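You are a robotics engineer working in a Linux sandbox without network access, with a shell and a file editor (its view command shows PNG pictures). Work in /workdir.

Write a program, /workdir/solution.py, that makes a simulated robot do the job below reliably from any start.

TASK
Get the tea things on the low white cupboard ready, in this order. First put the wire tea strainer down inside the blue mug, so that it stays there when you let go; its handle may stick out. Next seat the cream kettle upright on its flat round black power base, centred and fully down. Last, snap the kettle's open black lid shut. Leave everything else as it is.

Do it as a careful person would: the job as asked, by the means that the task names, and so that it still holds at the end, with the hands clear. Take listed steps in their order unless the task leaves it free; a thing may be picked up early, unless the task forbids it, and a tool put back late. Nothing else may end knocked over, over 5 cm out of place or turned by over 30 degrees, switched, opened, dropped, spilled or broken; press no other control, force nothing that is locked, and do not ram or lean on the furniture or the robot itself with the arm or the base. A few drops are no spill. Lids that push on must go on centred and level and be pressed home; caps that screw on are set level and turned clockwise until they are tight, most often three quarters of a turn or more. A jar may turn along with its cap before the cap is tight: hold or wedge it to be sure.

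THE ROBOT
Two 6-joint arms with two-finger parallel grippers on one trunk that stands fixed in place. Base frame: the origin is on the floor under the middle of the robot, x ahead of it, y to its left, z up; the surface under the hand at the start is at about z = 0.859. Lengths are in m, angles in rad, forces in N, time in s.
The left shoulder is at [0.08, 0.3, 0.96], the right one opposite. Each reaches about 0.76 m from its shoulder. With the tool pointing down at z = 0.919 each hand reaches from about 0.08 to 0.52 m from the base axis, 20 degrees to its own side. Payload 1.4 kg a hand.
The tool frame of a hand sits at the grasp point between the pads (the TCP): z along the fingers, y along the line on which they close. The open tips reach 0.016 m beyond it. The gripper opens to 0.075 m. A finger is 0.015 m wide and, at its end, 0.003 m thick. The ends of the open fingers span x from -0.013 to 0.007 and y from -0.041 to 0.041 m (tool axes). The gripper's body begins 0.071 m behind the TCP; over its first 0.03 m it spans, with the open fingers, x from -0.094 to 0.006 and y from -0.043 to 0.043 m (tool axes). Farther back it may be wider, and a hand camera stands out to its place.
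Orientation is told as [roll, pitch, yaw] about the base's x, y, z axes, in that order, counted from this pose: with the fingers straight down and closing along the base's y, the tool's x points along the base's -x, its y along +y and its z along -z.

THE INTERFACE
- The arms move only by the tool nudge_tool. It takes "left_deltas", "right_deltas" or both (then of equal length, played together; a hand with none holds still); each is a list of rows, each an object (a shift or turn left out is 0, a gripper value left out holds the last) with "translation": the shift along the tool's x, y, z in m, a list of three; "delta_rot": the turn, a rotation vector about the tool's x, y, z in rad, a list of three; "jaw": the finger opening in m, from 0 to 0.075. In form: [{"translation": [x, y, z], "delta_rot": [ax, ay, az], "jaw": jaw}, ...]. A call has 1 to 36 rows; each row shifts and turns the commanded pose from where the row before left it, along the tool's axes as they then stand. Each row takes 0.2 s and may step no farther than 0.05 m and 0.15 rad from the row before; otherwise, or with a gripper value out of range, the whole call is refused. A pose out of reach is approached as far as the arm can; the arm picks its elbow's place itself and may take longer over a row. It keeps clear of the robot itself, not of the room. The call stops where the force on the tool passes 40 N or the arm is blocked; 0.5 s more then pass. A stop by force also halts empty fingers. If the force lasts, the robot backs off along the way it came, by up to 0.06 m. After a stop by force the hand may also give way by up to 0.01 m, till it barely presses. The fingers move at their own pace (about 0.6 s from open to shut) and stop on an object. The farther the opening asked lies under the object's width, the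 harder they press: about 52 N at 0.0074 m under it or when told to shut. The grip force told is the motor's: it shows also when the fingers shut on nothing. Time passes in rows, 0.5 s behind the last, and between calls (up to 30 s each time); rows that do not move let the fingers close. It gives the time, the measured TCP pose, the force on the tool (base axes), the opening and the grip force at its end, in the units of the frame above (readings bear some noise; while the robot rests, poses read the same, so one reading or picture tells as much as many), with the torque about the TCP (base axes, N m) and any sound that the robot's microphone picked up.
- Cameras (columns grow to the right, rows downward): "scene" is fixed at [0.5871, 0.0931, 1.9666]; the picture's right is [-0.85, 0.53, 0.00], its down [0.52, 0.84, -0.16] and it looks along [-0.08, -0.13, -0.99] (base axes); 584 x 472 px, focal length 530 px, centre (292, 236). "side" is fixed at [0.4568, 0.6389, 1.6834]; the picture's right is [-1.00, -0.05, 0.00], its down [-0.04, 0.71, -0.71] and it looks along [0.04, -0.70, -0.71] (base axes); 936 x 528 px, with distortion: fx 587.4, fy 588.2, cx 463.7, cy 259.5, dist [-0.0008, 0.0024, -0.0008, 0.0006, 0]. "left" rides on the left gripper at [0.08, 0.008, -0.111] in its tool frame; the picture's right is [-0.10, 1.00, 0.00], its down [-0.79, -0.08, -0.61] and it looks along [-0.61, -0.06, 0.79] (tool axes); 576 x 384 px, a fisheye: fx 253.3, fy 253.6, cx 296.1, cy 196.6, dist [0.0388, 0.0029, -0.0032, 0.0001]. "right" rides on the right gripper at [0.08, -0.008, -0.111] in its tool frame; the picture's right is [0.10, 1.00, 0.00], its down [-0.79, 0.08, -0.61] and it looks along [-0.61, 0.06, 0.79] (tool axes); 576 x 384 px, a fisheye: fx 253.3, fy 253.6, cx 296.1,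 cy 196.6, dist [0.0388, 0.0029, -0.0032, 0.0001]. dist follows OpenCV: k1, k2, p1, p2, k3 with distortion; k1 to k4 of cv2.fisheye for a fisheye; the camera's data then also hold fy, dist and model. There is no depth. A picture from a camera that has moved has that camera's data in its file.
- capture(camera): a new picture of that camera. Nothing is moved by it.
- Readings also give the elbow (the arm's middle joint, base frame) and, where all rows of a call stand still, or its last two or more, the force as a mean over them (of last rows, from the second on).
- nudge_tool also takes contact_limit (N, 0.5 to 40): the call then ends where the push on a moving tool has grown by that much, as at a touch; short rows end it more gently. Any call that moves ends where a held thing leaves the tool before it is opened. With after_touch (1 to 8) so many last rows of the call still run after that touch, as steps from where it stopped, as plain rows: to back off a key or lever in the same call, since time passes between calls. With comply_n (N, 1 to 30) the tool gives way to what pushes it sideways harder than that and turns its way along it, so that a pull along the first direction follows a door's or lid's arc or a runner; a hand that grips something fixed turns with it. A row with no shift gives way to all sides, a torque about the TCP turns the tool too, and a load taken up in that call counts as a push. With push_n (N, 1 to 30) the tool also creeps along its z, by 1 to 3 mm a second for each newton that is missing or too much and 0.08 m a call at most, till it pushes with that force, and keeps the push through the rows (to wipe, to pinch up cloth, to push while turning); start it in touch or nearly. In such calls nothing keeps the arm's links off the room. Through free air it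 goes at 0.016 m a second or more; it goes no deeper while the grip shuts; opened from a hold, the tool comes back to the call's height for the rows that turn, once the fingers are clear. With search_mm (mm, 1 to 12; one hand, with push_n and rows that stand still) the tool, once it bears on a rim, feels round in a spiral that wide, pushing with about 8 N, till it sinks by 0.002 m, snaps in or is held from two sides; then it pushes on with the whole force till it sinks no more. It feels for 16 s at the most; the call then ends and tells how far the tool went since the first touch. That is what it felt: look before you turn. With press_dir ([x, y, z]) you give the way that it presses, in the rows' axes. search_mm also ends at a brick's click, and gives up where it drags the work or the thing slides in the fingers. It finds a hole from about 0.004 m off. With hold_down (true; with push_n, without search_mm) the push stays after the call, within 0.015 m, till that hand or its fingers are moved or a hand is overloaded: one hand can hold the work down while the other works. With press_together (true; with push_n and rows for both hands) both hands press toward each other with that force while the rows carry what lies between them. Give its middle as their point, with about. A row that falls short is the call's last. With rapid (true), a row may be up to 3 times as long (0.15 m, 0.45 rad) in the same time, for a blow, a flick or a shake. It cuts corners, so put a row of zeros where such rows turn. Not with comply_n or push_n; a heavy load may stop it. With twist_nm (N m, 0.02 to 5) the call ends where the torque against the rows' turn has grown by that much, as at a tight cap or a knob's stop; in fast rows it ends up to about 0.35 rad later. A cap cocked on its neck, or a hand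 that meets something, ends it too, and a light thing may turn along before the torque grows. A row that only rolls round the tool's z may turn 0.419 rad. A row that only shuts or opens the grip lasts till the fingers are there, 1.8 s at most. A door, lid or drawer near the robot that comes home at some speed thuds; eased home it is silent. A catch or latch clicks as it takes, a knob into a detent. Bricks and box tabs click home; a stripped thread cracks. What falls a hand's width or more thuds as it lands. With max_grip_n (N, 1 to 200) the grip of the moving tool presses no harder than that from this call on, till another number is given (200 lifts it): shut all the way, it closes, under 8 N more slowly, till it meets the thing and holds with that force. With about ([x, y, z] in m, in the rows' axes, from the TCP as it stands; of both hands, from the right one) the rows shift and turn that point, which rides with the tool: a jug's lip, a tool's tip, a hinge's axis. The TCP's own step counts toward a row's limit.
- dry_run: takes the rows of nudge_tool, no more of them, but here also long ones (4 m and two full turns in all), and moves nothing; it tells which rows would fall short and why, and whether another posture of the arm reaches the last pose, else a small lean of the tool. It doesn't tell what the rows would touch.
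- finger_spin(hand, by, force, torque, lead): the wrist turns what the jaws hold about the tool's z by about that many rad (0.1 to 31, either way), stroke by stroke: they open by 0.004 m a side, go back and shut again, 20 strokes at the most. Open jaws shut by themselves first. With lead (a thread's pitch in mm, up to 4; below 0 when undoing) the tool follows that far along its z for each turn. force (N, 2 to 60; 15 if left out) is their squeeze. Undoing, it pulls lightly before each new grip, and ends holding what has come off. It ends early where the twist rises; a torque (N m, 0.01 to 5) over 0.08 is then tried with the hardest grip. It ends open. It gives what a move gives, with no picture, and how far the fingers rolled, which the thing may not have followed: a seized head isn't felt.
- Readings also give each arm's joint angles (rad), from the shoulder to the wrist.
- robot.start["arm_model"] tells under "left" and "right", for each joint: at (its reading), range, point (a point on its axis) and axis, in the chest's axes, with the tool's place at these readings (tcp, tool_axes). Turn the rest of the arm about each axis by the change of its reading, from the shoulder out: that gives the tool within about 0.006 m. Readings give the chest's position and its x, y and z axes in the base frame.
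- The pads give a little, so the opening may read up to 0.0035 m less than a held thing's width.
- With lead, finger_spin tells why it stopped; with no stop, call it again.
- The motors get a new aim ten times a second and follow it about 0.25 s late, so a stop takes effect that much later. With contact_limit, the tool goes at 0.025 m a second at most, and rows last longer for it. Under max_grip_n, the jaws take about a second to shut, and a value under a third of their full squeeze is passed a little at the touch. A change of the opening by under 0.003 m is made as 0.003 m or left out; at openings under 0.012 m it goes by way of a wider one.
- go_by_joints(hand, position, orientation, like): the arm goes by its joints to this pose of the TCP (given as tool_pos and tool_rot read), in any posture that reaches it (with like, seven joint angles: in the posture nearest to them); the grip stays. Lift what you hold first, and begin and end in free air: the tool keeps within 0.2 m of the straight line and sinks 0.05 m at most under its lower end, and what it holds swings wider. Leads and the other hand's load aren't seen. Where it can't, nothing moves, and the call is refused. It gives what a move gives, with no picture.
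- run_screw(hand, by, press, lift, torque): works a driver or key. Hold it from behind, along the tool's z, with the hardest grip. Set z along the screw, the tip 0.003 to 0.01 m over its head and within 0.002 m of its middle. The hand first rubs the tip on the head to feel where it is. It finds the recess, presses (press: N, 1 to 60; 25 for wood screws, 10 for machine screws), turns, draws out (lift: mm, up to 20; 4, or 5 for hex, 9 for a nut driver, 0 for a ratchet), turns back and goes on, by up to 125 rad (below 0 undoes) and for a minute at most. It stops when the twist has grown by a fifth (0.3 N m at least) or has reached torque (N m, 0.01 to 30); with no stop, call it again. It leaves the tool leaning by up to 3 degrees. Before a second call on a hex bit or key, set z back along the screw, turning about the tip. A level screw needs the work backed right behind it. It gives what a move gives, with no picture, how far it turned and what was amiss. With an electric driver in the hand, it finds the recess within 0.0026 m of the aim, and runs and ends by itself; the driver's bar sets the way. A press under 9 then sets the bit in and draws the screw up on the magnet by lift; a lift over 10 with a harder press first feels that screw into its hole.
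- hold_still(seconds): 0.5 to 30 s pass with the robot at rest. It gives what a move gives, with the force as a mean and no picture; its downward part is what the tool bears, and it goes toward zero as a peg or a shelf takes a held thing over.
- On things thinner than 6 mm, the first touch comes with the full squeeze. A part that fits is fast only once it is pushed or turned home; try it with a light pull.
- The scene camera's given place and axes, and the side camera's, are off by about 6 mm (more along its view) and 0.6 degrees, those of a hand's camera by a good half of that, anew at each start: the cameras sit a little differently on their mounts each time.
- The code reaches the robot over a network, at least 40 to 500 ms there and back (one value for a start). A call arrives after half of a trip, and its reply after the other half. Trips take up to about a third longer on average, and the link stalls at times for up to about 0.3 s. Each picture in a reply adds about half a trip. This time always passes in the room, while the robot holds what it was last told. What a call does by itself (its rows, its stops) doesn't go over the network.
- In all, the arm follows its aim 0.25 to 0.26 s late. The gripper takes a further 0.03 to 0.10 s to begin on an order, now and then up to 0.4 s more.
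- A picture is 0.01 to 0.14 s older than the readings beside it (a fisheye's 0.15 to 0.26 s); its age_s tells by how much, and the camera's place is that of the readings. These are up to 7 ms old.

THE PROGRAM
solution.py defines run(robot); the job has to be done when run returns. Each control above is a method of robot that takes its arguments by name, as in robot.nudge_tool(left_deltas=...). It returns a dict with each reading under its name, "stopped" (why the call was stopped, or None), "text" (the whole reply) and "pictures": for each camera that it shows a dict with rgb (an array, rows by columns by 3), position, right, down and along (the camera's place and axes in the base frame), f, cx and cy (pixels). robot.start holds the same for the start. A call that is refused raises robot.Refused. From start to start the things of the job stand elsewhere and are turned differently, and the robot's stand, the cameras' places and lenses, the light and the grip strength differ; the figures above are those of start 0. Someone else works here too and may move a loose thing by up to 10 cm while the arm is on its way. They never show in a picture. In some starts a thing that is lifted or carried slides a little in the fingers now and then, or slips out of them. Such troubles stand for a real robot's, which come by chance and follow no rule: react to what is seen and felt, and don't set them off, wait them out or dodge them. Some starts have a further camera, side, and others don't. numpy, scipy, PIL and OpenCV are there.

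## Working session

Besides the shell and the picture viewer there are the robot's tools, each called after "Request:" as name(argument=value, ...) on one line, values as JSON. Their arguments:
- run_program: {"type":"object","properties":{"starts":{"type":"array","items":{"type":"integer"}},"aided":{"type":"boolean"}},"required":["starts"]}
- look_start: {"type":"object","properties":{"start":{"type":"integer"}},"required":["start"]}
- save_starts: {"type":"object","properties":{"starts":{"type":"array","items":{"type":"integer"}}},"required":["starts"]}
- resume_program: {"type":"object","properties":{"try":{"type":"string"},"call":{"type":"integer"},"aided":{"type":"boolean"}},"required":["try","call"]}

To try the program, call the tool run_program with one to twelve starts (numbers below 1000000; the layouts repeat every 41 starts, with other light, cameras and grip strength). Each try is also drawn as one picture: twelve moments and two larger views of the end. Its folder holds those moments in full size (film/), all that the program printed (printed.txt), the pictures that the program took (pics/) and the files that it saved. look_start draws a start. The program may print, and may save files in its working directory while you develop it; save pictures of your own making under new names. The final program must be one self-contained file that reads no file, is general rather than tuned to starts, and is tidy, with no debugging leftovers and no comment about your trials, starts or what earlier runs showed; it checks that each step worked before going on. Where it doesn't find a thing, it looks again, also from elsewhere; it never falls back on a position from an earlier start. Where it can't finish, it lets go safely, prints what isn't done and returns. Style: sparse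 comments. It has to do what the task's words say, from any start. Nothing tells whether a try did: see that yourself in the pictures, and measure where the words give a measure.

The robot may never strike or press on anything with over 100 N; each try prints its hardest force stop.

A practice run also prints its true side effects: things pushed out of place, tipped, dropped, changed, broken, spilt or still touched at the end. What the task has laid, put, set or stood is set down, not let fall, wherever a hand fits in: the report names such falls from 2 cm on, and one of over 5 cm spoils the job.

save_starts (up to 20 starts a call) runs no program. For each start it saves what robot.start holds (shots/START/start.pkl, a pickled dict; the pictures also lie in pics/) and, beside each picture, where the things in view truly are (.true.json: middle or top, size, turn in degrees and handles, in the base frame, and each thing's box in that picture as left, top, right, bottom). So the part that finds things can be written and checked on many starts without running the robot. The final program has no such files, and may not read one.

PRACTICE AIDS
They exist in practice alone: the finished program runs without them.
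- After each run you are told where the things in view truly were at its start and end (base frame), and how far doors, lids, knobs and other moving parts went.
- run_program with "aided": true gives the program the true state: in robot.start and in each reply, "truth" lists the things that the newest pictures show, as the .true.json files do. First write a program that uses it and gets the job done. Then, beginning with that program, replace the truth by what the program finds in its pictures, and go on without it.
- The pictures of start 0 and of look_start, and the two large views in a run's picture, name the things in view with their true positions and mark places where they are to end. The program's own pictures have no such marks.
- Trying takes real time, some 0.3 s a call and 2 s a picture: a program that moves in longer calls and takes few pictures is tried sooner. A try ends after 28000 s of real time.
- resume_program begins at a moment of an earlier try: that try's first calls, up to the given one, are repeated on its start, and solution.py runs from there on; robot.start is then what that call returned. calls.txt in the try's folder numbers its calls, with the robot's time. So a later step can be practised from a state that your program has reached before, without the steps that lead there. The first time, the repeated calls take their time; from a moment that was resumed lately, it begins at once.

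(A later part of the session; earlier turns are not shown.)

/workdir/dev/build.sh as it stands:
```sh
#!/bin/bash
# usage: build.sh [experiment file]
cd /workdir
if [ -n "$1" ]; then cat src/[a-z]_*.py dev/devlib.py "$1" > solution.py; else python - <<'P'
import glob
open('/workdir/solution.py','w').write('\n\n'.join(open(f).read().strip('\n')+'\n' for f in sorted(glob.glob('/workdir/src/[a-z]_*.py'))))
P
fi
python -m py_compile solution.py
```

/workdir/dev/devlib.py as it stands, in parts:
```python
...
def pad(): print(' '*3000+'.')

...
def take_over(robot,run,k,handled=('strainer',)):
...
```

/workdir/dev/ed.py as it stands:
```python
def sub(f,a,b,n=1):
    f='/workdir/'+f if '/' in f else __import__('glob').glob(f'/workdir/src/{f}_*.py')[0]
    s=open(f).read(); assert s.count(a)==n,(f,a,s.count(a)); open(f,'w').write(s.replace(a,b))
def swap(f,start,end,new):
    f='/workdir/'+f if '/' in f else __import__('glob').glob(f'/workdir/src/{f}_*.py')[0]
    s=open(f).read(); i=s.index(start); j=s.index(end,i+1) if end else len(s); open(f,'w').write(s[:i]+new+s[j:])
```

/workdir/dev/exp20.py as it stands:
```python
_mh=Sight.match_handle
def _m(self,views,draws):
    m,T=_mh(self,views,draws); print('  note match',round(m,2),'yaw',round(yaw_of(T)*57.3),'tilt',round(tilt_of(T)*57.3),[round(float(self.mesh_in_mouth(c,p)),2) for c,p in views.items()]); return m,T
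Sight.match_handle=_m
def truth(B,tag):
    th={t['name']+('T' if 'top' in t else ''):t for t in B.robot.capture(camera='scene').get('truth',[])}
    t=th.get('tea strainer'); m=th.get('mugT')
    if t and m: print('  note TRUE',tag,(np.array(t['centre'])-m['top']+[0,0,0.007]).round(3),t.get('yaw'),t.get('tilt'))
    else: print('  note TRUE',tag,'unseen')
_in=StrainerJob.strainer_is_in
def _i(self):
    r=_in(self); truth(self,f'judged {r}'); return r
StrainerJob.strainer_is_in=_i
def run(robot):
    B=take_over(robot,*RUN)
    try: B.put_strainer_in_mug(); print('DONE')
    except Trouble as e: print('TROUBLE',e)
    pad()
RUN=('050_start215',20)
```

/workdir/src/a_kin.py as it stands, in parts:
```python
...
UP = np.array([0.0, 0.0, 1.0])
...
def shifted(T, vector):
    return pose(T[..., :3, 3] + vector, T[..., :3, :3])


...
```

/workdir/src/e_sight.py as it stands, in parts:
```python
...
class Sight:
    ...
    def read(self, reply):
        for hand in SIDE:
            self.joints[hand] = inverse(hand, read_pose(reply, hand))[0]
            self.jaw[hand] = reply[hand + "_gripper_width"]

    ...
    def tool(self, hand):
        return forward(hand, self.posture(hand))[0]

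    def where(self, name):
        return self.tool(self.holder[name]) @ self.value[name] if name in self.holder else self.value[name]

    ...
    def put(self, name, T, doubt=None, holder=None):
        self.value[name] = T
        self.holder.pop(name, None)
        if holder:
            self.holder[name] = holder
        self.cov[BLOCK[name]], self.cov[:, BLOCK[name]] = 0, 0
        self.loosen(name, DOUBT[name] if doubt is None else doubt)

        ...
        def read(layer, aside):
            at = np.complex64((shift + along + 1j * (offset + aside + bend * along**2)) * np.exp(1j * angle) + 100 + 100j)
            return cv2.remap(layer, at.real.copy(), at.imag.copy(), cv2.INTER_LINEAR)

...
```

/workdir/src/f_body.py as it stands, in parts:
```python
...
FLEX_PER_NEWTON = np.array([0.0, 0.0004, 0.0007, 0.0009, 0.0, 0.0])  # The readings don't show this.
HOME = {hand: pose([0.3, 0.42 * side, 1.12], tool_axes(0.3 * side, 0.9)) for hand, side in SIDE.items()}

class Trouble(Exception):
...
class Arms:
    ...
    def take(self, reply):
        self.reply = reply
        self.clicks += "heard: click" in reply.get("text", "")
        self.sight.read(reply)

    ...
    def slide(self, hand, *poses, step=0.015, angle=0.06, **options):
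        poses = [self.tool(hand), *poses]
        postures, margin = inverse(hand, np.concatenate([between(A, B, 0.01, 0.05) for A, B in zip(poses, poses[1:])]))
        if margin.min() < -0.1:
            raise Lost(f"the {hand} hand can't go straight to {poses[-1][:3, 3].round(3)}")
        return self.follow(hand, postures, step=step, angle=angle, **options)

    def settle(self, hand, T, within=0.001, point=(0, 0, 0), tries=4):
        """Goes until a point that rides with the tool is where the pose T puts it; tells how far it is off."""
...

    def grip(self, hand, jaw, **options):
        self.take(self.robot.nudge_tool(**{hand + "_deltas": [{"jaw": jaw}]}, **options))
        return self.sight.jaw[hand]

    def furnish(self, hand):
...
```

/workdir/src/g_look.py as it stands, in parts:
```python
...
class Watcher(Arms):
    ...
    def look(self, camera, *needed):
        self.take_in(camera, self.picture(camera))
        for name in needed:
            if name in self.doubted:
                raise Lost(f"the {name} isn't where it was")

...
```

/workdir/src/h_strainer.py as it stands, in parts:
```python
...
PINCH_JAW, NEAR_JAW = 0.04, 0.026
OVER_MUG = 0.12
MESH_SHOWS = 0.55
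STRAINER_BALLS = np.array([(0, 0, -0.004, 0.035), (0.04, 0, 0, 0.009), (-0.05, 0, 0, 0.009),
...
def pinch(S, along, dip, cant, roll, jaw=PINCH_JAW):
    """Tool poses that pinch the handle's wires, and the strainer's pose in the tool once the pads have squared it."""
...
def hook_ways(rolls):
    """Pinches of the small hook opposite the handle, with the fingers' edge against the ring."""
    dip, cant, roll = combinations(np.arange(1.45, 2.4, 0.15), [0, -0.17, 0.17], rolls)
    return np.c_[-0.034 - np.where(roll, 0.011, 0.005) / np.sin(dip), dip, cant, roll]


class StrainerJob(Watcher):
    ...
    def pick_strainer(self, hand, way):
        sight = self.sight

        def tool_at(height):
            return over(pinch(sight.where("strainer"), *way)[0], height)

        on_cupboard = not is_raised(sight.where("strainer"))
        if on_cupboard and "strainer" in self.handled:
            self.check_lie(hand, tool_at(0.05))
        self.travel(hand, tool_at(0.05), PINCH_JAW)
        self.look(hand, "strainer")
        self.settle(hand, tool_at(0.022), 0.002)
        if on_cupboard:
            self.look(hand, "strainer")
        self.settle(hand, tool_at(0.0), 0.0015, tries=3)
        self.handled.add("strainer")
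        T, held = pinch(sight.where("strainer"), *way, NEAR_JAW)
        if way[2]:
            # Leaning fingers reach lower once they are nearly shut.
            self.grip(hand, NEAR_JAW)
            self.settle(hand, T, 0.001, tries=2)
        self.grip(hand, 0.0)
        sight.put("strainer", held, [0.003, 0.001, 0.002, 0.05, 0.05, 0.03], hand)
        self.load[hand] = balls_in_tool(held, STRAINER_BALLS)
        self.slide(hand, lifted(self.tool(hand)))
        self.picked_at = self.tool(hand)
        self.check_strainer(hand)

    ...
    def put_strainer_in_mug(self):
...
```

View /tmp/a1.png

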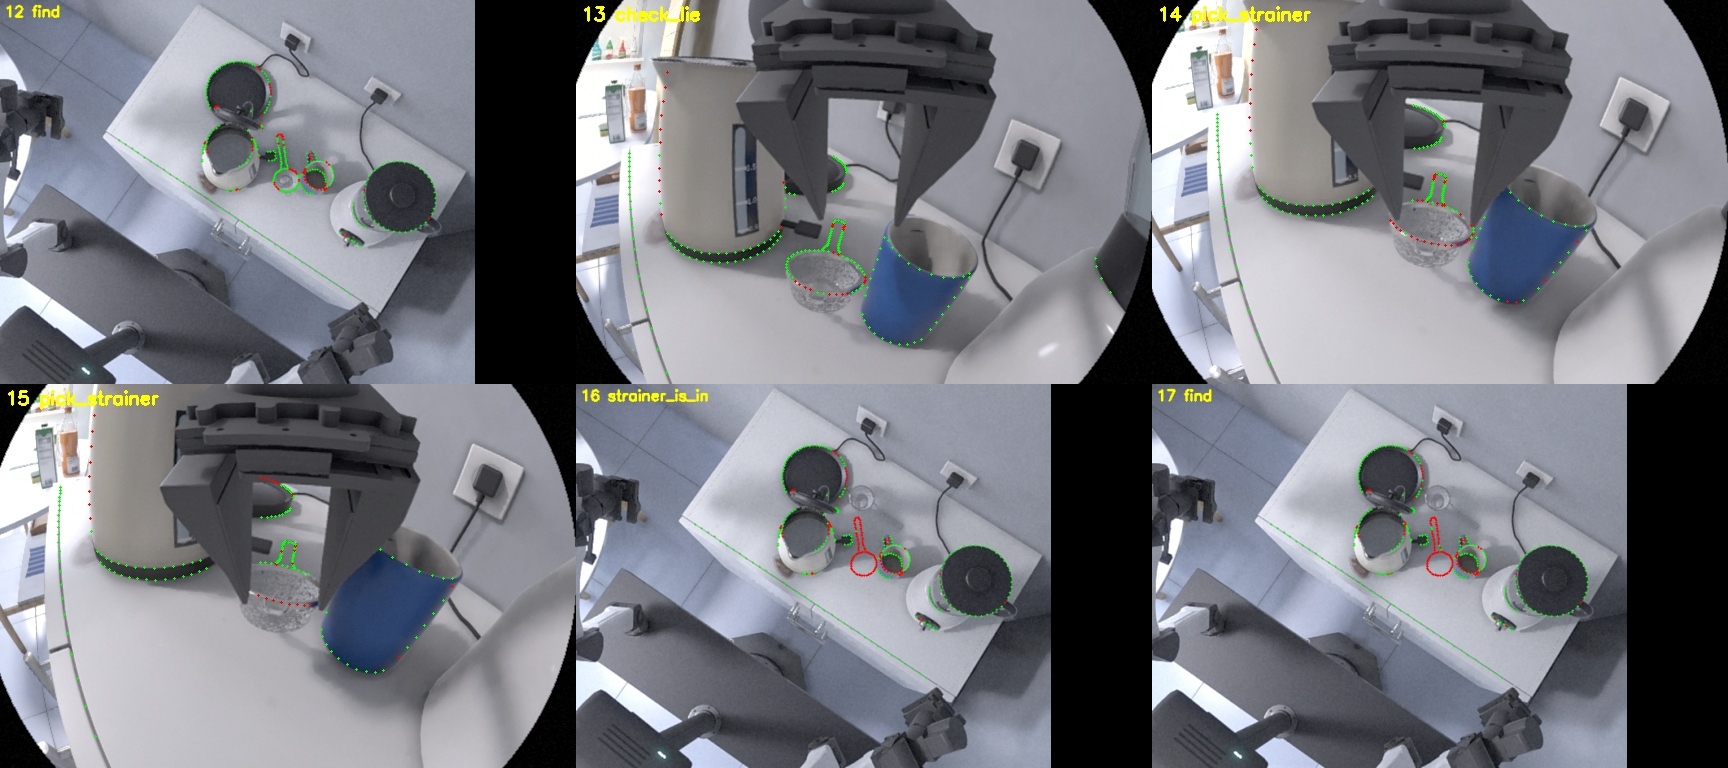

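View /tmp/a2.png

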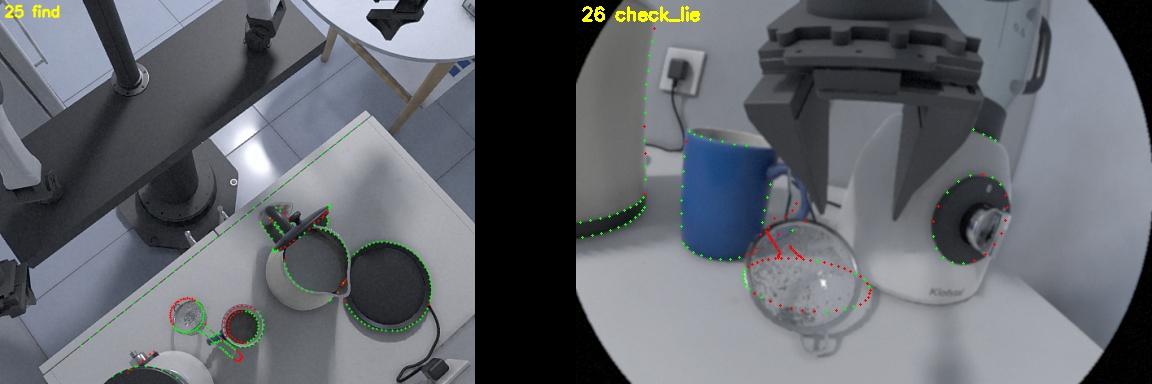

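```bash
cd /workdir && export OMP_NUM_THREADS=1 && grep -n -E "capture|jaw" runs/055_start18/calls.txt | cut -c1-140 | sed -n 18,32p; cat > dev/exp21.py <<'P'
N=[0]
def snap(B,hand,tag):
    B.robot.hold_still(seconds=0.5); r=B.robot.capture(camera=hand); im=(255*(r['pictures'][hand]['rgb']/255.)**0.8).astype('u1')[::-1,::-1][130:330,170:410]
    im=cv2.resize(im,None,fx=2,fy=2,interpolation=cv2.INTER_CUBIC); cv2.putText(im,f"{tag} j{r[hand+'_gripper_width']*1e3:.1f}" if hand+'_gripper_width' in r else tag,(5,20),0,0.6,(255,255,0),2); cv2.imwrite(f'c{N[0]:02d}.png',im[...,::-1]); N[0]+=1
    print(tag,[(t['centre'],t['yaw'],t['tilt']) for t in r.get('truth',[]) if t['name']=='tea strainer'],B.sight.jaw[hand])
def run(robot):
    B=take_over(robot,'055_start18',15); hand='right'; sight=B.sight; B.look(hand); way=hook_ways([np.pi]); way=way[np.abs(way[:,1:3]-[1.9,0.17]).sum(1).argmin()]
    print(way, sight.where('strainer'))
    B.settle(hand,pinch(sight.where('strainer'),*way)[0],0.0015,tries=3); snap(B,hand,'down')
    T,held=pinch(sight.where('strainer'),*way,NEAR_JAW); B.grip(hand,NEAR_JAW); snap(B,hand,'near'); B.settle(hand,T,0.001,tries=2); snap(B,hand,'deeper')
    B.grip(hand,0.02); snap(B,hand,'20')
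    B.grip(hand,0.0,max_grip_n=5); snap(B,hand,'soft'); B.grip(hand,0.0,max_grip_n=200); snap(B,hand,'hard')
    pad()
P
dev/build.sh dev/exp21.py
```

```text
58:58 142.1 s capture
59:59 142.5 s capture
60:60 154.8 s capture
61:61 156.2 s capture
62:62 156.5 s capture
63:63 169.1 s capture
64:64 170.4 s capture
65:65 170.9 s capture
66:66 183.4 s capture
67:67 184.8 s capture
68:68 185.2 s capture
69:69 197.3 s capture
70:70 198.6 s capture
71:71 199.0 s capture
72:72 213.1 s capture
```

```bash
cd /workdir && sed -n 44,57p runs/055_start18/calls.txt | cut -c1-140
```

```text
44 108.4 s capture
45 110.9 s nudge_tool
46 112.1 s nudge_tool
47 113.0 s nudge_tool
48 114.1 s nudge_tool
49 115.2 s nudge_tool
50 117.0 s nudge_tool
51 118.2 s nudge_tool
52 119.5 s nudge_tool
53 126.1 s nudge_tool
54 126.4 s capture
55 127.4 s capture
56 127.8 s capture
57 140.8 s capture
```

Request:
resume_program(try="055_start18", call=44, aided=true)

```text
start 18: the program ran to its end; ended at 135 s after 26 calls; force stops 0; side effects: none; picture: runs/056_start18/film.png
truly, at the start (base frame, m): tea strainer middle [0.44, -0.18, 0.884], turned -90.0 degrees; mug top [0.579, -0.184, 0.867], turned 48.0 degrees; kettle middle [0.527, 0.043, 0.958], turned 11.0 degrees; kettle base top [0.672, 0.129, 0.877], turned -83.0 degrees; kettle lid middle [0.548, 0.048, 1.116], turned to 81.9 degrees (shut 0.0, open 82.0); blender speed dial middle [0.477, -0.34, 0.945], turned to 0.0 degrees (shut 0.0, open 120.0); right cupboard door middle [0.367, -0.294, 0.67], turned to 0.0 degrees (shut 0.0, open 108.0); left cupboard door middle [0.367, 0.154, 0.67], turned to 0.0 degrees (shut 0.0, open 108.0); blender middle [0.57, -0.34, 0.935], turned -90.0 degrees; mug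 middle [0.591, -0.171, 0.907], turned 48.0 degrees; kettle base middle [0.672, 0.129, 0.871], turned -83.0 degrees; blender jug middle [0.57, -0.365, 1.113], turned -90.0 degrees; kettle switch middle [0.569, -0.047, 0.882], turned to -0.0 degrees (shut 0.0, open 14.0); blender lid middle [0.57, -0.34, 1.222], turned -90.0 degrees
truly, at the end (base frame, m): tea strainer middle [0.589, -0.089, 0.884], turned -159.0 degrees; mug top [0.579, -0.184, 0.867], turned 47.0 degrees; kettle middle [0.527, 0.043, 0.958], turned 11.0 degrees; kettle base top [0.672, 0.129, 0.877], turned -83.0 degrees; kettle lid middle [0.548, 0.048, 1.116], turned to 81.9 degrees (shut 0.0, open 82.0); mug middle [0.591, -0.171, 0.907], turned 47.0 degrees; kettle switch middle [0.569, -0.047, 0.882], turned to -0.0 degrees (shut 0.0, open 14.0); blender speed dial middle [0.477, -0.34, 0.945], turned to 0.0 degrees (shut 0.0, open 120.0); blender middle [0.57, -0.34, 0.935], turned -90.0 degrees; blender cord middle [0.762, -0.24, 0.889]; blender jug middle [0.57, -0.365, 1.113], turned -90.0 degrees; right cupboard door middle [0.367, -0.294, 0.67], turned to 0.0 degrees (shut 0.0, open 108.0); kettle base middle [0.672, 0.129, 0.871], turned -83.0 degrees; blender plug middle [0.828, -0.2, 1.02], turned -90.0 degrees; blender lid middle [0.57, -0.34, 1.222], turned -90.0 degrees; kettle base cord middle [0.815, 0.059, 0.895]
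truly, parts that move: kettle lid turns from 0 (shut) to 82 (open) degrees: 81.9 at the start, 81.9 to 81.9 on the way, 81.9 at the end; blender speed dial turns from 0 (shut) to 120 (open) degrees: 0 at the start, 0 to 0 on the way, 0 at the end; right cupboard door turns from 0 (shut) to 108 (open) degrees: 0 at the start, 0 to 0 on the way, 0 at the end; left cupboard door turns from 0 (shut) to 108 (open) degrees: 0 at the start, 0 to 0 on the way, 0 at the end; kettle switch turns from 0 (shut) to 14 (open) degrees: -0 at the start, -0 to -0 on the way, -0 at the end
                                                                                                                                                                                                                                                                                                                                                                                                                                                                                                                                                                                                                                                                                                                                                                                                                                                                                                                                                                                                                                                                                                                                                                                                                                                                                                                                                                                                                                                                                                                                                                                                                                                                                                                                                                                                                                                                                            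                                                                                                                                                                                                                                                                                                                                                                                                                                                                                                                                                                                                                                                                                                      .
```

```bash
cd /workdir && grep -av '^ *\.*$' runs/056_start18/printed.txt | cut -c1-150; cat > dev/cm.py <<'P'
import cv2,glob,numpy as np,sys
ims=[cv2.imread(f) for f in sorted(glob.glob(glob.glob('/workdir/runs/'+sys.argv[1]+'*')[0]+'/c*.png'))]
h,w=ims[0].shape[:2]; nc=3; M=np.zeros((-(-len(ims)//nc)*h,nc*w,3),'u1')
for k,i in enumerate(ims): M[k//nc*h:k//nc*h+h,k%nc*w:k%nc*w+w]=i
cv2.imwrite('/tmp/m1.png',M)
P
python dev/cm.py 056
```

```text
1 t113 r run ba72/4
[-0.046  1.9    0.17   3.142] [[-0.746  0.641  0.182  0.539]
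 [-0.623 -0.768  0.15  -0.119]
 [ 0.236 -0.001  0.972  0.892]
 [ 0.     0.     0.     1.   ]]
down [([0.569, -0.09, 0.884], -140.0, 3)] 0.04
near [([0.569, -0.09, 0.884], -140.0, 3)] 0.026
deeper [([0.569, -0.09, 0.884], -140.0, 3)] 0.026
20 [([0.569, -0.09, 0.884], -139.0, 0)] 0.02
soft [([0.589, -0.089, 0.884], -159.0, 3)] 0.0002
hard [([0.589, -0.089, 0.884], -159.0, 3)] 0.0002
```

View /tmp/m1.png

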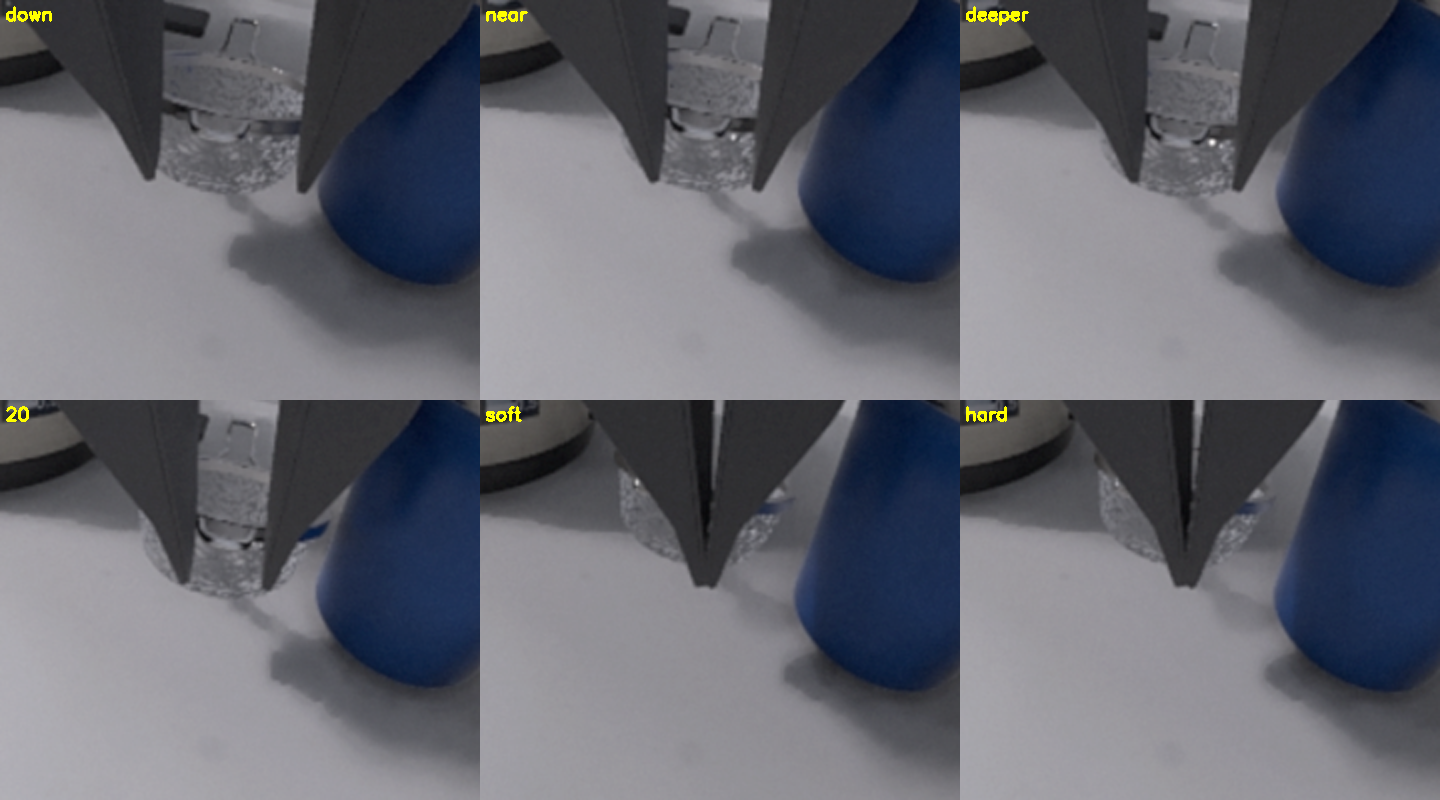

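```bash
cd /workdir && export OMP_NUM_THREADS=1 && python - <<'P'
import sys; sys.path.insert(0,'dev')
from ed import *
swap('h','''        T, held = pinch(sight.where("strainer"), *way, NEAR_JAW)''','''        sight.put("strainer", held''','''        S, by_hook = sight.where("strainer"), way[0] < 0
        T, held = pinch(S, *way, NEAR_JAW)
        if way[2] or by_hook:
            # Leaning fingers reach lower once they are nearly shut; the hook's round end would squirt out of them.
            self.grip(hand, NEAR_JAW)
            self.settle(hand, shifted(T, -0.007 * by_hook * S[:3, 0]), 0.001, tries=2)
        if by_hook:
            self.grip(hand, 0.0, max_grip_n=5)
        self.grip(hand, 0.0, max_grip_n=200)
''')
P
cat > dev/exp22.py <<'P'
exec(open('/workdir/dev/exp20.py').read().split('def run')[0])
def run(robot):
    B=take_over(robot,*RUN); B.look('scene')
    try: B.put_strainer_in_mug(); print('DONE')
    except Trouble as e: print('TROUBLE',e)
    pad()
RUN=('055_start18',15)
P
dev/build.sh dev/exp22.py
```

```text
(no output)
```

Request:
resume_program(try="055_start18", call=44, aided=true)

```text
start 18: the program ran to its end; ended at 1761 s after 323 calls; force stops 0; side effects: none; picture: runs/057_start18/film.png
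truly, at the start (base frame, m): tea strainer middle [0.44, -0.18, 0.884], turned -90.0 degrees; mug top [0.579, -0.184, 0.867], turned 48.0 degrees; kettle middle [0.527, 0.043, 0.958], turned 11.0 degrees; kettle base top [0.672, 0.129, 0.877], turned -83.0 degrees; kettle lid middle [0.548, 0.048, 1.116], turned to 81.9 degrees (shut 0.0, open 82.0); blender speed dial middle [0.477, -0.34, 0.945], turned to 0.0 degrees (shut 0.0, open 120.0); right cupboard door middle [0.367, -0.294, 0.67], turned to 0.0 degrees (shut 0.0, open 108.0); left cupboard door middle [0.367, 0.154, 0.67], turned to 0.0 degrees (shut 0.0, open 108.0); blender middle [0.57, -0.34, 0.935], turned -90.0 degrees; mug middle [0.591, -0.171, 0.907], turned 48.0 degrees; kettle base middle [0.672, 0.129, 0.871], turned -83.0 degrees; blender jug middle [0.57, -0.365, 1.113], turned -90.0 degrees; kettle switch middle [0.569, -0.047, 0.882], turned to -0.0 degrees (shut 0.0, open 14.0); blender lid middle [0.57, -0.34, 1.222], turned -90.0 degrees
truly, at the end (base frame, m): tea strainer middle [0.647, -0.035, 0.89], turned -114.0 degrees; mug top [0.579, -0.184, 0.867], turned 47.0 degrees; kettle middle [0.527, 0.043, 0.958], turned 11.0 degrees; kettle base top [0.672, 0.129, 0.877], turned -83.0 degrees; kettle lid middle [0.548, 0.048, 1.116], turned to 81.9 degrees (shut 0.0, open 82.0); blender speed dial middle [0.477, -0.34, 0.945], turned to 0.0 degrees (shut 0.0, open 120.0); blender jug middle [0.57, -0.365, 1.113], turned -90.0 degrees; blender lid middle [0.57, -0.34, 1.222], turned -90.0 degrees; blender middle [0.57, -0.34, 0.935], turned -90.0 degrees; mug middle [0.591, -0.171, 0.907], turned 47.0 degrees
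truly, parts that move: kettle lid turns from 0 (shut) to 82 (open) degrees: 81.9 at the start, 81.9 to 81.9 on the way, 81.9 at the end; blender speed dial turns from 0 (shut) to 120 (open) degrees: 0 at the start, 0 to 0 on the way, 0 at the end; right cupboard door turns from 0 (shut) to 108 (open) degrees: 0 at the start, 0 to 0 on the way, 0 at the end; left cupboard door turns from 0 (shut) to 108 (open) degrees: 0 at the start, 0 to 0 on the way, 0 at the end; kettle switch turns from 0 (shut) to 14 (open) degrees: -0 at the start, -0 to -0 on the way, 0 at the end
                                                                                                                                                                                                                                                                                                                                                                                                                                                                                                                                                                                                                                                                                                                                                                                                                                                                                                                                                                                                                                                                                                                                                                                                                                                                                                                                                                                                                                                                                                                                                                                                                                                                                                                                                                                                                                                                                             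                                                                                                                                                                                                                                                                                                                                                                                                                                                                                                                                                                                                                                                                                                     .
```

```bash
cd /workdir && grep -av '^ *\.*$' runs/057_start18/printed.txt | cut -c1-120 | head -40
```

```text
1 t112 s run st51/2
2 t119 s strainer_is_in 
  note TRUE judged False [-0.01   0.094  0.024] -140.0 3
   pinch right [-0.05  1.9   0.17  3.14]
3 t130 r check_lie ba96/4
4 t135 r pick_strainer ba96/4
5 t139 r pick_strainer ba68/4
  !! stopped in row 3 (right hand): the held thing left the tool; the commanded pose is now the measured one
Trying again: the strainer isn't in the fingers.
6 t158 s strainer_is_in  DOUBT strainer
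  note TRUE judged False [0.068 0.149 0.03 ] -114.0 9
7 t158 s find  DOUBT strainer
8 t158 s find  DOUBT strainer
9 t158 s find  DOUBT strainer
10 t158 s find  DOUBT strainer
11 t186 r find ba93/2 DOUBT strainer
12 t186 r find ba93/2 DOUBT strainer
13 t205 l find  DOUBT strainer
14 t205 l find  DOUBT strainer
15 t221 s find  DOUBT strainer
16 t221 s find 
   pinch right [0.08 1.75 0.   3.14]
17 t235 r check_lie  DOUBT strainer
Trying again: the strainer doesn't lie as it seemed to.
18 t239 s strainer_is_in  DOUBT strainer
  note TRUE judged False [0.068 0.149 0.03 ] -114.0 9
19 t239 s find  DOUBT strainer
20 t239 s find  DOUBT strainer
21 t239 s find  DOUBT strainer
22 t239 s find  DOUBT strainer
23 t264 r find ba94/2 DOUBT strainer
24 t264 r find ba94/2 DOUBT strainer
25 t282 l find  DOUBT strainer
26 t282 l find  DOUBT strainer
27 t298 s find  DOUBT strainer
28 t298 s find  DOUBT strainer
Trying again: can't find the strainer.
29 t298 s strainer_is_in  DOUBT strainer
  note TRUE judged False [0.068 0.149 0.03 ] -114.0 9
30 t298 s find  DOUBT strainer
```

```bash
cd /workdir && export OMP_NUM_THREADS=1 && ls runs | tail -3 && python - <<'P'
import sys; sys.path.insert(0,'dev')
from ed import *
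swap('dev/exp21.py',"    T,held=pinch","    pad()","""    S=sight.where('strainer'); T,held=pinch(S,*way,NEAR_JAW); B.grip(hand,NEAR_JAW); B.settle(hand,shifted(T,-0.007*S[:3,0]),0.001,tries=2); snap(B,hand,'pushed in')
    B.grip(hand,0.0,max_grip_n=5); snap(B,hand,'soft'); B.grip(hand,0.0,max_grip_n=15); snap(B,hand,'15')
    B.slide(hand,shifted(B.tool(hand),0.02*UP)); snap(B,hand,'up')
    B.grip(hand,0.0,max_grip_n=200); snap(B,hand,'hard')
""")
P
dev/build.sh dev/exp21.py
```

```text
055_start19
056_start18
057_start18
```

Request:
resume_program(try="055_start18", call=44, aided=true)

```text
start 18: the program ran to its end; ended at 135 s after 26 calls; force stops 0; side effects: tea strainer is still touched; picture: runs/058_start18/film.png
truly, at the start (base frame, m): tea strainer middle [0.44, -0.18, 0.884], turned -90.0 degrees; mug top [0.579, -0.184, 0.867], turned 48.0 degrees; kettle middle [0.527, 0.043, 0.958], turned 11.0 degrees; kettle base top [0.672, 0.129, 0.877], turned -83.0 degrees; kettle lid middle [0.548, 0.048, 1.116], turned to 81.9 degrees (shut 0.0, open 82.0); blender speed dial middle [0.477, -0.34, 0.945], turned to 0.0 degrees (shut 0.0, open 120.0); right cupboard door middle [0.367, -0.294, 0.67], turned to 0.0 degrees (shut 0.0, open 108.0); left cupboard door middle [0.367, 0.154, 0.67], turned to 0.0 degrees (shut 0.0, open 108.0); blender middle [0.57, -0.34, 0.935], turned -90.0 degrees; mug middle [0.591, -0.171, 0.907], turned 48.0 degrees; kettle base middle [0.672, 0.129, 0.871], turned -83.0 degrees; blender jug middle [0.57, -0.365, 1.113], turned -90.0 degrees; kettle switch middle [0.569, -0.047, 0.882], turned to -0.0 degrees (shut 0.0, open 14.0); blender lid middle [0.57, -0.34, 1.222], turned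 -90.0 degrees
truly, at the end (base frame, m): tea strainer middle [0.58, -0.085, 0.899], turned -154.0 degrees; mug top [0.579, -0.184, 0.867], turned 47.0 degrees; kettle middle [0.527, 0.043, 0.958], turned 11.0 degrees; kettle base top [0.672, 0.129, 0.877], turned -83.0 degrees; kettle lid middle [0.548, 0.048, 1.116], turned to 81.9 degrees (shut 0.0, open 82.0); mug middle [0.591, -0.171, 0.907], turned 47.0 degrees; kettle switch middle [0.569, -0.047, 0.882], turned to -0.0 degrees (shut 0.0, open 14.0); blender speed dial middle [0.477, -0.34, 0.945], turned to 0.0 degrees (shut 0.0, open 120.0); blender middle [0.57, -0.34, 0.935], turned -90.0 degrees; blender jug middle [0.57, -0.365, 1.113], turned -90.0 degrees; blender cord middle [0.762, -0.24, 0.889]; right cupboard door middle [0.367, -0.294, 0.67], turned to 0.0 degrees (shut 0.0, open 108.0); kettle base middle [0.672, 0.129, 0.871], turned -83.0 degrees; blender plug middle [0.828, -0.2, 1.02], turned -90.0 degrees; blender lid middle [0.57, -0.34, 1.222], turned -90.0 degrees; kettle base cord middle [0.815, 0.059, 0.895]
truly, parts that move: kettle lid turns from 0 (shut) to 82 (open) degrees: 81.9 at the start, 81.9 to 81.9 on the way, 81.9 at the end; blender speed dial turns from 0 (shut) to 120 (open) degrees: 0 at the start, 0 to 0 on the way, 0 at the end; right cupboard door turns from 0 (shut) to 108 (open) degrees: 0 at the start, 0 to 0 on the way, 0 at the end; left cupboard door turns from 0 (shut) to 108 (open) degrees: 0 at the start, 0 to 0 on the way, 0 at the end; kettle switch turns from 0 (shut) to 14 (open) degrees: -0 at the start, -0 to -0 on the way, -0 at the end
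                                                                                                                                                                                                                                                                                                                                                                                                                                                                                                                                                                                                                                                                                                                                                                                                                                                                                                                                                                                                                                                                                                                                                                                                                                                                                                                                                                                                                                                                                                                                                                                                                                                                                                                                                                                                                                                                                                                                                                                                                                                                                                                                                                                                                                                                                                                                                                                                                                                                                                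                                                                                                  .
```

```bash
cd /workdir && d=$(ls runs | tail -1); echo $d; grep -av '^ *\.*$' runs/$d/printed.txt | cut -c1-150; python dev/cm.py $d
```

```text
058_start18
1 t113 r run ba72/4
[-0.046  1.9    0.17   3.142] [[-0.747  0.639  0.183  0.539]
 [-0.621 -0.769  0.148 -0.119]
 [ 0.235 -0.003  0.972  0.892]
 [ 0.     0.     0.     1.   ]]
down [([0.569, -0.09, 0.884], -140.0, 3)] 0.04
pushed in [([0.573, -0.09, 0.884], -140.0, 3)] 0.026
soft [([0.574, -0.089, 0.884], -139.0, 3)] 0.0172
  !! stopped in row 1 (right hand): the held thing left the tool; the commanded pose is now the measured one
15 [([0.585, -0.084, 0.888], -154.0, 78)] 0.0022
up [([0.58, -0.086, 0.899], -154.0, 78)] 0.0022
hard [([0.58, -0.085, 0.899], -154.0, 78)] 0.0022
```

View /tmp/m1.png

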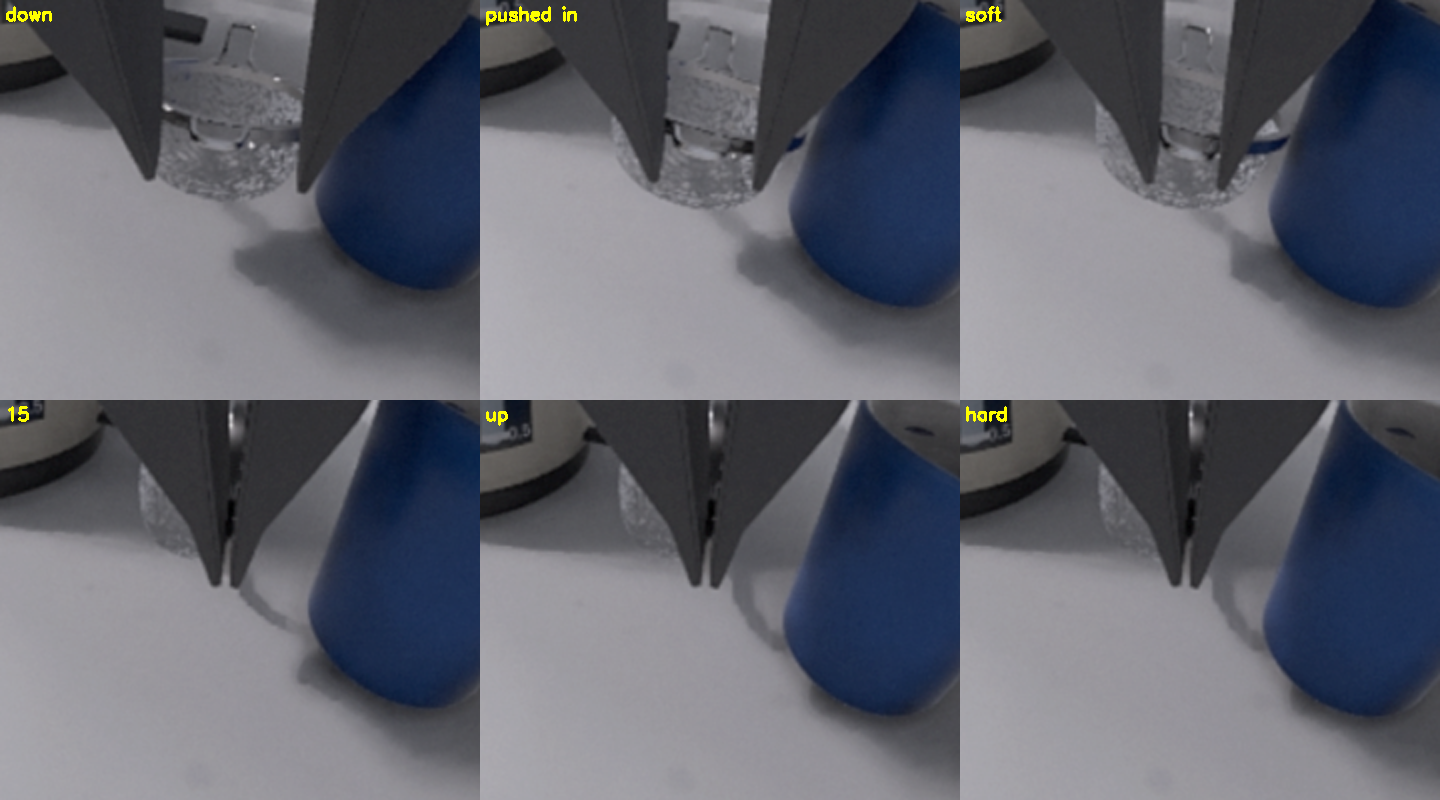

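```bash
cd /workdir && export OMP_NUM_THREADS=1 && python - <<'P'
import sys; sys.path.insert(0,'dev')
from ed import *
sub('h','''        if by_hook:
            self.grip(hand, 0.0, max_grip_n=5)
        self.grip(hand, 0.0, max_grip_n=200)
''','''        self.grip(hand, 0.0, HOOK_FORCE if by_hook else FULL_FORCE)
''')
sub('h','''            # Leaning fingers reach lower once they are nearly shut; the hook's round end would squirt out of them.
''','''            # Leaning fingers reach lower once they are nearly shut, and the short hook has to be taken deep.
''')
sub('h','''OVER_MUG = 0.12
''','''HOOK_FORCE = 5
OVER_MUG = 0.12
''')
sub('f','''    def grip(self, hand, jaw, **options):
        self.take(self.robot.nudge_tool(**{hand + "_deltas": [{"jaw": jaw}]}, **options))
        return self.sight.jaw[hand]
''','''    def grip(self, hand, jaw, force=FULL_FORCE):
        self.take(self.robot.nudge_tool(**{hand + "_deltas": [{"jaw": jaw}]}, max_grip_n=force))
''')
sub('f','''HOME = {''','''FULL_FORCE = 200
HOME = {''')
sub('dev/exp22.py',"    try: B.put","    B.attempts=0\n    try: B.put")
s=open('dev/exp22.py').read()
s=s.replace("def run(robot):","""_fs=StrainerJob.fetch_strainer; _N=[0]
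def _f(self):
    _N[0]+=1
    if _N[0]>5: raise Trouble('enough')
    _fs(self)
StrainerJob.fetch_strainer=_f
def run(robot):""").replace("    B.attempts=0\n","")
open('dev/exp22.py','w').write(s)
P
grep -n "self.grip(" src/*.py; dev/build.sh dev/exp22.py
```

```text
src/h_strainer.py:135:            self.grip(hand, NEAR_JAW)
src/h_strainer.py:137:        self.grip(hand, 0.0, HOOK_FORCE if by_hook else FULL_FORCE)
src/h_strainer.py:215:        self.grip(hand, jaw)
src/i_kettle.py:119:        self.grip(hand, 0.0)
```

Request:
resume_program(try="055_start18", call=44, aided=true)

```text
start 18: the program ran to its end; ended at 1673 s after 303 calls; force stops 0; side effects: none; picture: runs/059_start18/film.png
truly, at the start (base frame, m): tea strainer middle [0.44, -0.18, 0.884], turned -90.0 degrees; mug top [0.579, -0.184, 0.867], turned 48.0 degrees; kettle middle [0.527, 0.043, 0.958], turned 11.0 degrees; kettle base top [0.672, 0.129, 0.877], turned -83.0 degrees; kettle lid middle [0.548, 0.048, 1.116], turned to 81.9 degrees (shut 0.0, open 82.0); blender speed dial middle [0.477, -0.34, 0.945], turned to 0.0 degrees (shut 0.0, open 120.0); right cupboard door middle [0.367, -0.294, 0.67], turned to 0.0 degrees (shut 0.0, open 108.0); left cupboard door middle [0.367, 0.154, 0.67], turned to 0.0 degrees (shut 0.0, open 108.0); blender middle [0.57, -0.34, 0.935], turned -90.0 degrees; mug middle [0.591, -0.171, 0.907], turned 48.0 degrees; kettle base middle [0.672, 0.129, 0.871], turned -83.0 degrees; blender jug middle [0.57, -0.365, 1.113], turned -90.0 degrees; kettle switch middle [0.569, -0.047, 0.882], turned to -0.0 degrees (shut 0.0, open 14.0); blender lid middle [0.57, -0.34, 1.222], turned -90.0 degrees
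truly, at the end (base frame, m): tea strainer middle [0.622, -0.11, 0.884], turned 171.0 degrees; mug top [0.579, -0.184, 0.867], turned 47.0 degrees; kettle middle [0.527, 0.043, 0.958], turned 11.0 degrees; kettle base top [0.672, 0.129, 0.877], turned -83.0 degrees; kettle lid middle [0.548, 0.048, 1.116], turned to 81.9 degrees (shut 0.0, open 82.0); blender speed dial middle [0.477, -0.34, 0.945], turned to 0.0 degrees (shut 0.0, open 120.0); blender jug middle [0.57, -0.365, 1.113], turned -90.0 degrees; blender lid middle [0.57, -0.34, 1.222], turned -90.0 degrees; blender middle [0.57, -0.34, 0.935], turned -90.0 degrees; mug middle [0.591, -0.171, 0.907], turned 47.0 degrees
truly, parts that move: kettle lid turns from 0 (shut) to 82 (open) degrees: 81.9 at the start, 81.9 to 81.9 on the way, 81.9 at the end; blender speed dial turns from 0 (shut) to 120 (open) degrees: 0 at the start, 0 to 0 on the way, 0 at the end; right cupboard door turns from 0 (shut) to 108 (open) degrees: 0 at the start, 0 to 0 on the way, 0 at the end; left cupboard door turns from 0 (shut) to 108 (open) degrees: 0 at the start, 0 to 0 on the way, 0 at the end; kettle switch turns from 0 (shut) to 14 (open) degrees: -0 at the start, -0 to -0 on the way, -0 at the end
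                                                                                                                                                                                                                                                                                                                                                                                                                                                                                                                                                                                                                                                                                                                                                                                                                                                                                                                                                                                                                                                                                                                                                                                                                                                                                                                                                                                                                                                                                                                                                                                                                                                                                                                                                                                                                                                                                                                                                                                                                                                                                                                                                                                                                                                                                                                                                                                                                                                                                                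                                                                                                  .
```

```bash
cd /workdir && d=$(ls runs | tail -1); echo $d; grep -av '^ *\.*$' runs/$d/printed.txt | cut -c1-120 | head -40
```

```text
059_start18
1 t112 s run st51/2
2 t118 s strainer_is_in 
  note TRUE judged False [-0.01   0.094  0.024] -140.0 3
   pinch right [-0.05  1.9   0.17  3.14]
3 t130 r check_lie ba96/4
4 t134 r pick_strainer ba96/4
5 t138 r pick_strainer ba72/4
  !! stopped in row 1 (right hand): the held thing left the tool; the commanded pose is now the measured one
Trying again: the strainer isn't in the fingers.
6 t156 s strainer_is_in  DOUBT strainer
  note TRUE judged False [0.043 0.074 0.024] 171.0 3
7 t156 s find  DOUBT strainer
8 t156 s find  DOUBT strainer
9 t156 s find  DOUBT strainer
10 t156 s find  DOUBT strainer
11 t183 r find ba100/2 DOUBT strainer
12 t183 r find ba100/2 DOUBT strainer
13 t204 l find  DOUBT strainer
14 t204 l find  DOUBT strainer
15 t220 s find  DOUBT strainer
16 t220 s find  DOUBT strainer
Trying again: can't find the strainer.
17 t220 s strainer_is_in  DOUBT strainer
  note TRUE judged False [0.043 0.074 0.024] 171.0 3
18 t220 s find  DOUBT strainer
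19 t220 s find  DOUBT strainer
20 t220 s find  DOUBT strainer
21 t220 s find  DOUBT strainer
22 t259 r find ba93/2 DOUBT strainer
23 t259 r find ba93/2 DOUBT strainer
24 t278 l find  DOUBT strainer
25 t278 l find  DOUBT strainer
26 t294 s find  DOUBT strainer
27 t294 s find  DOUBT strainer
Trying again: can't find the strainer.
28 t294 s strainer_is_in  DOUBT strainer
  note TRUE judged False [0.043 0.074 0.024] 171.0 3
29 t294 s find  DOUBT strainer
30 t294 s find  DOUBT strainer
31 t294 s find  DOUBT strainer
```

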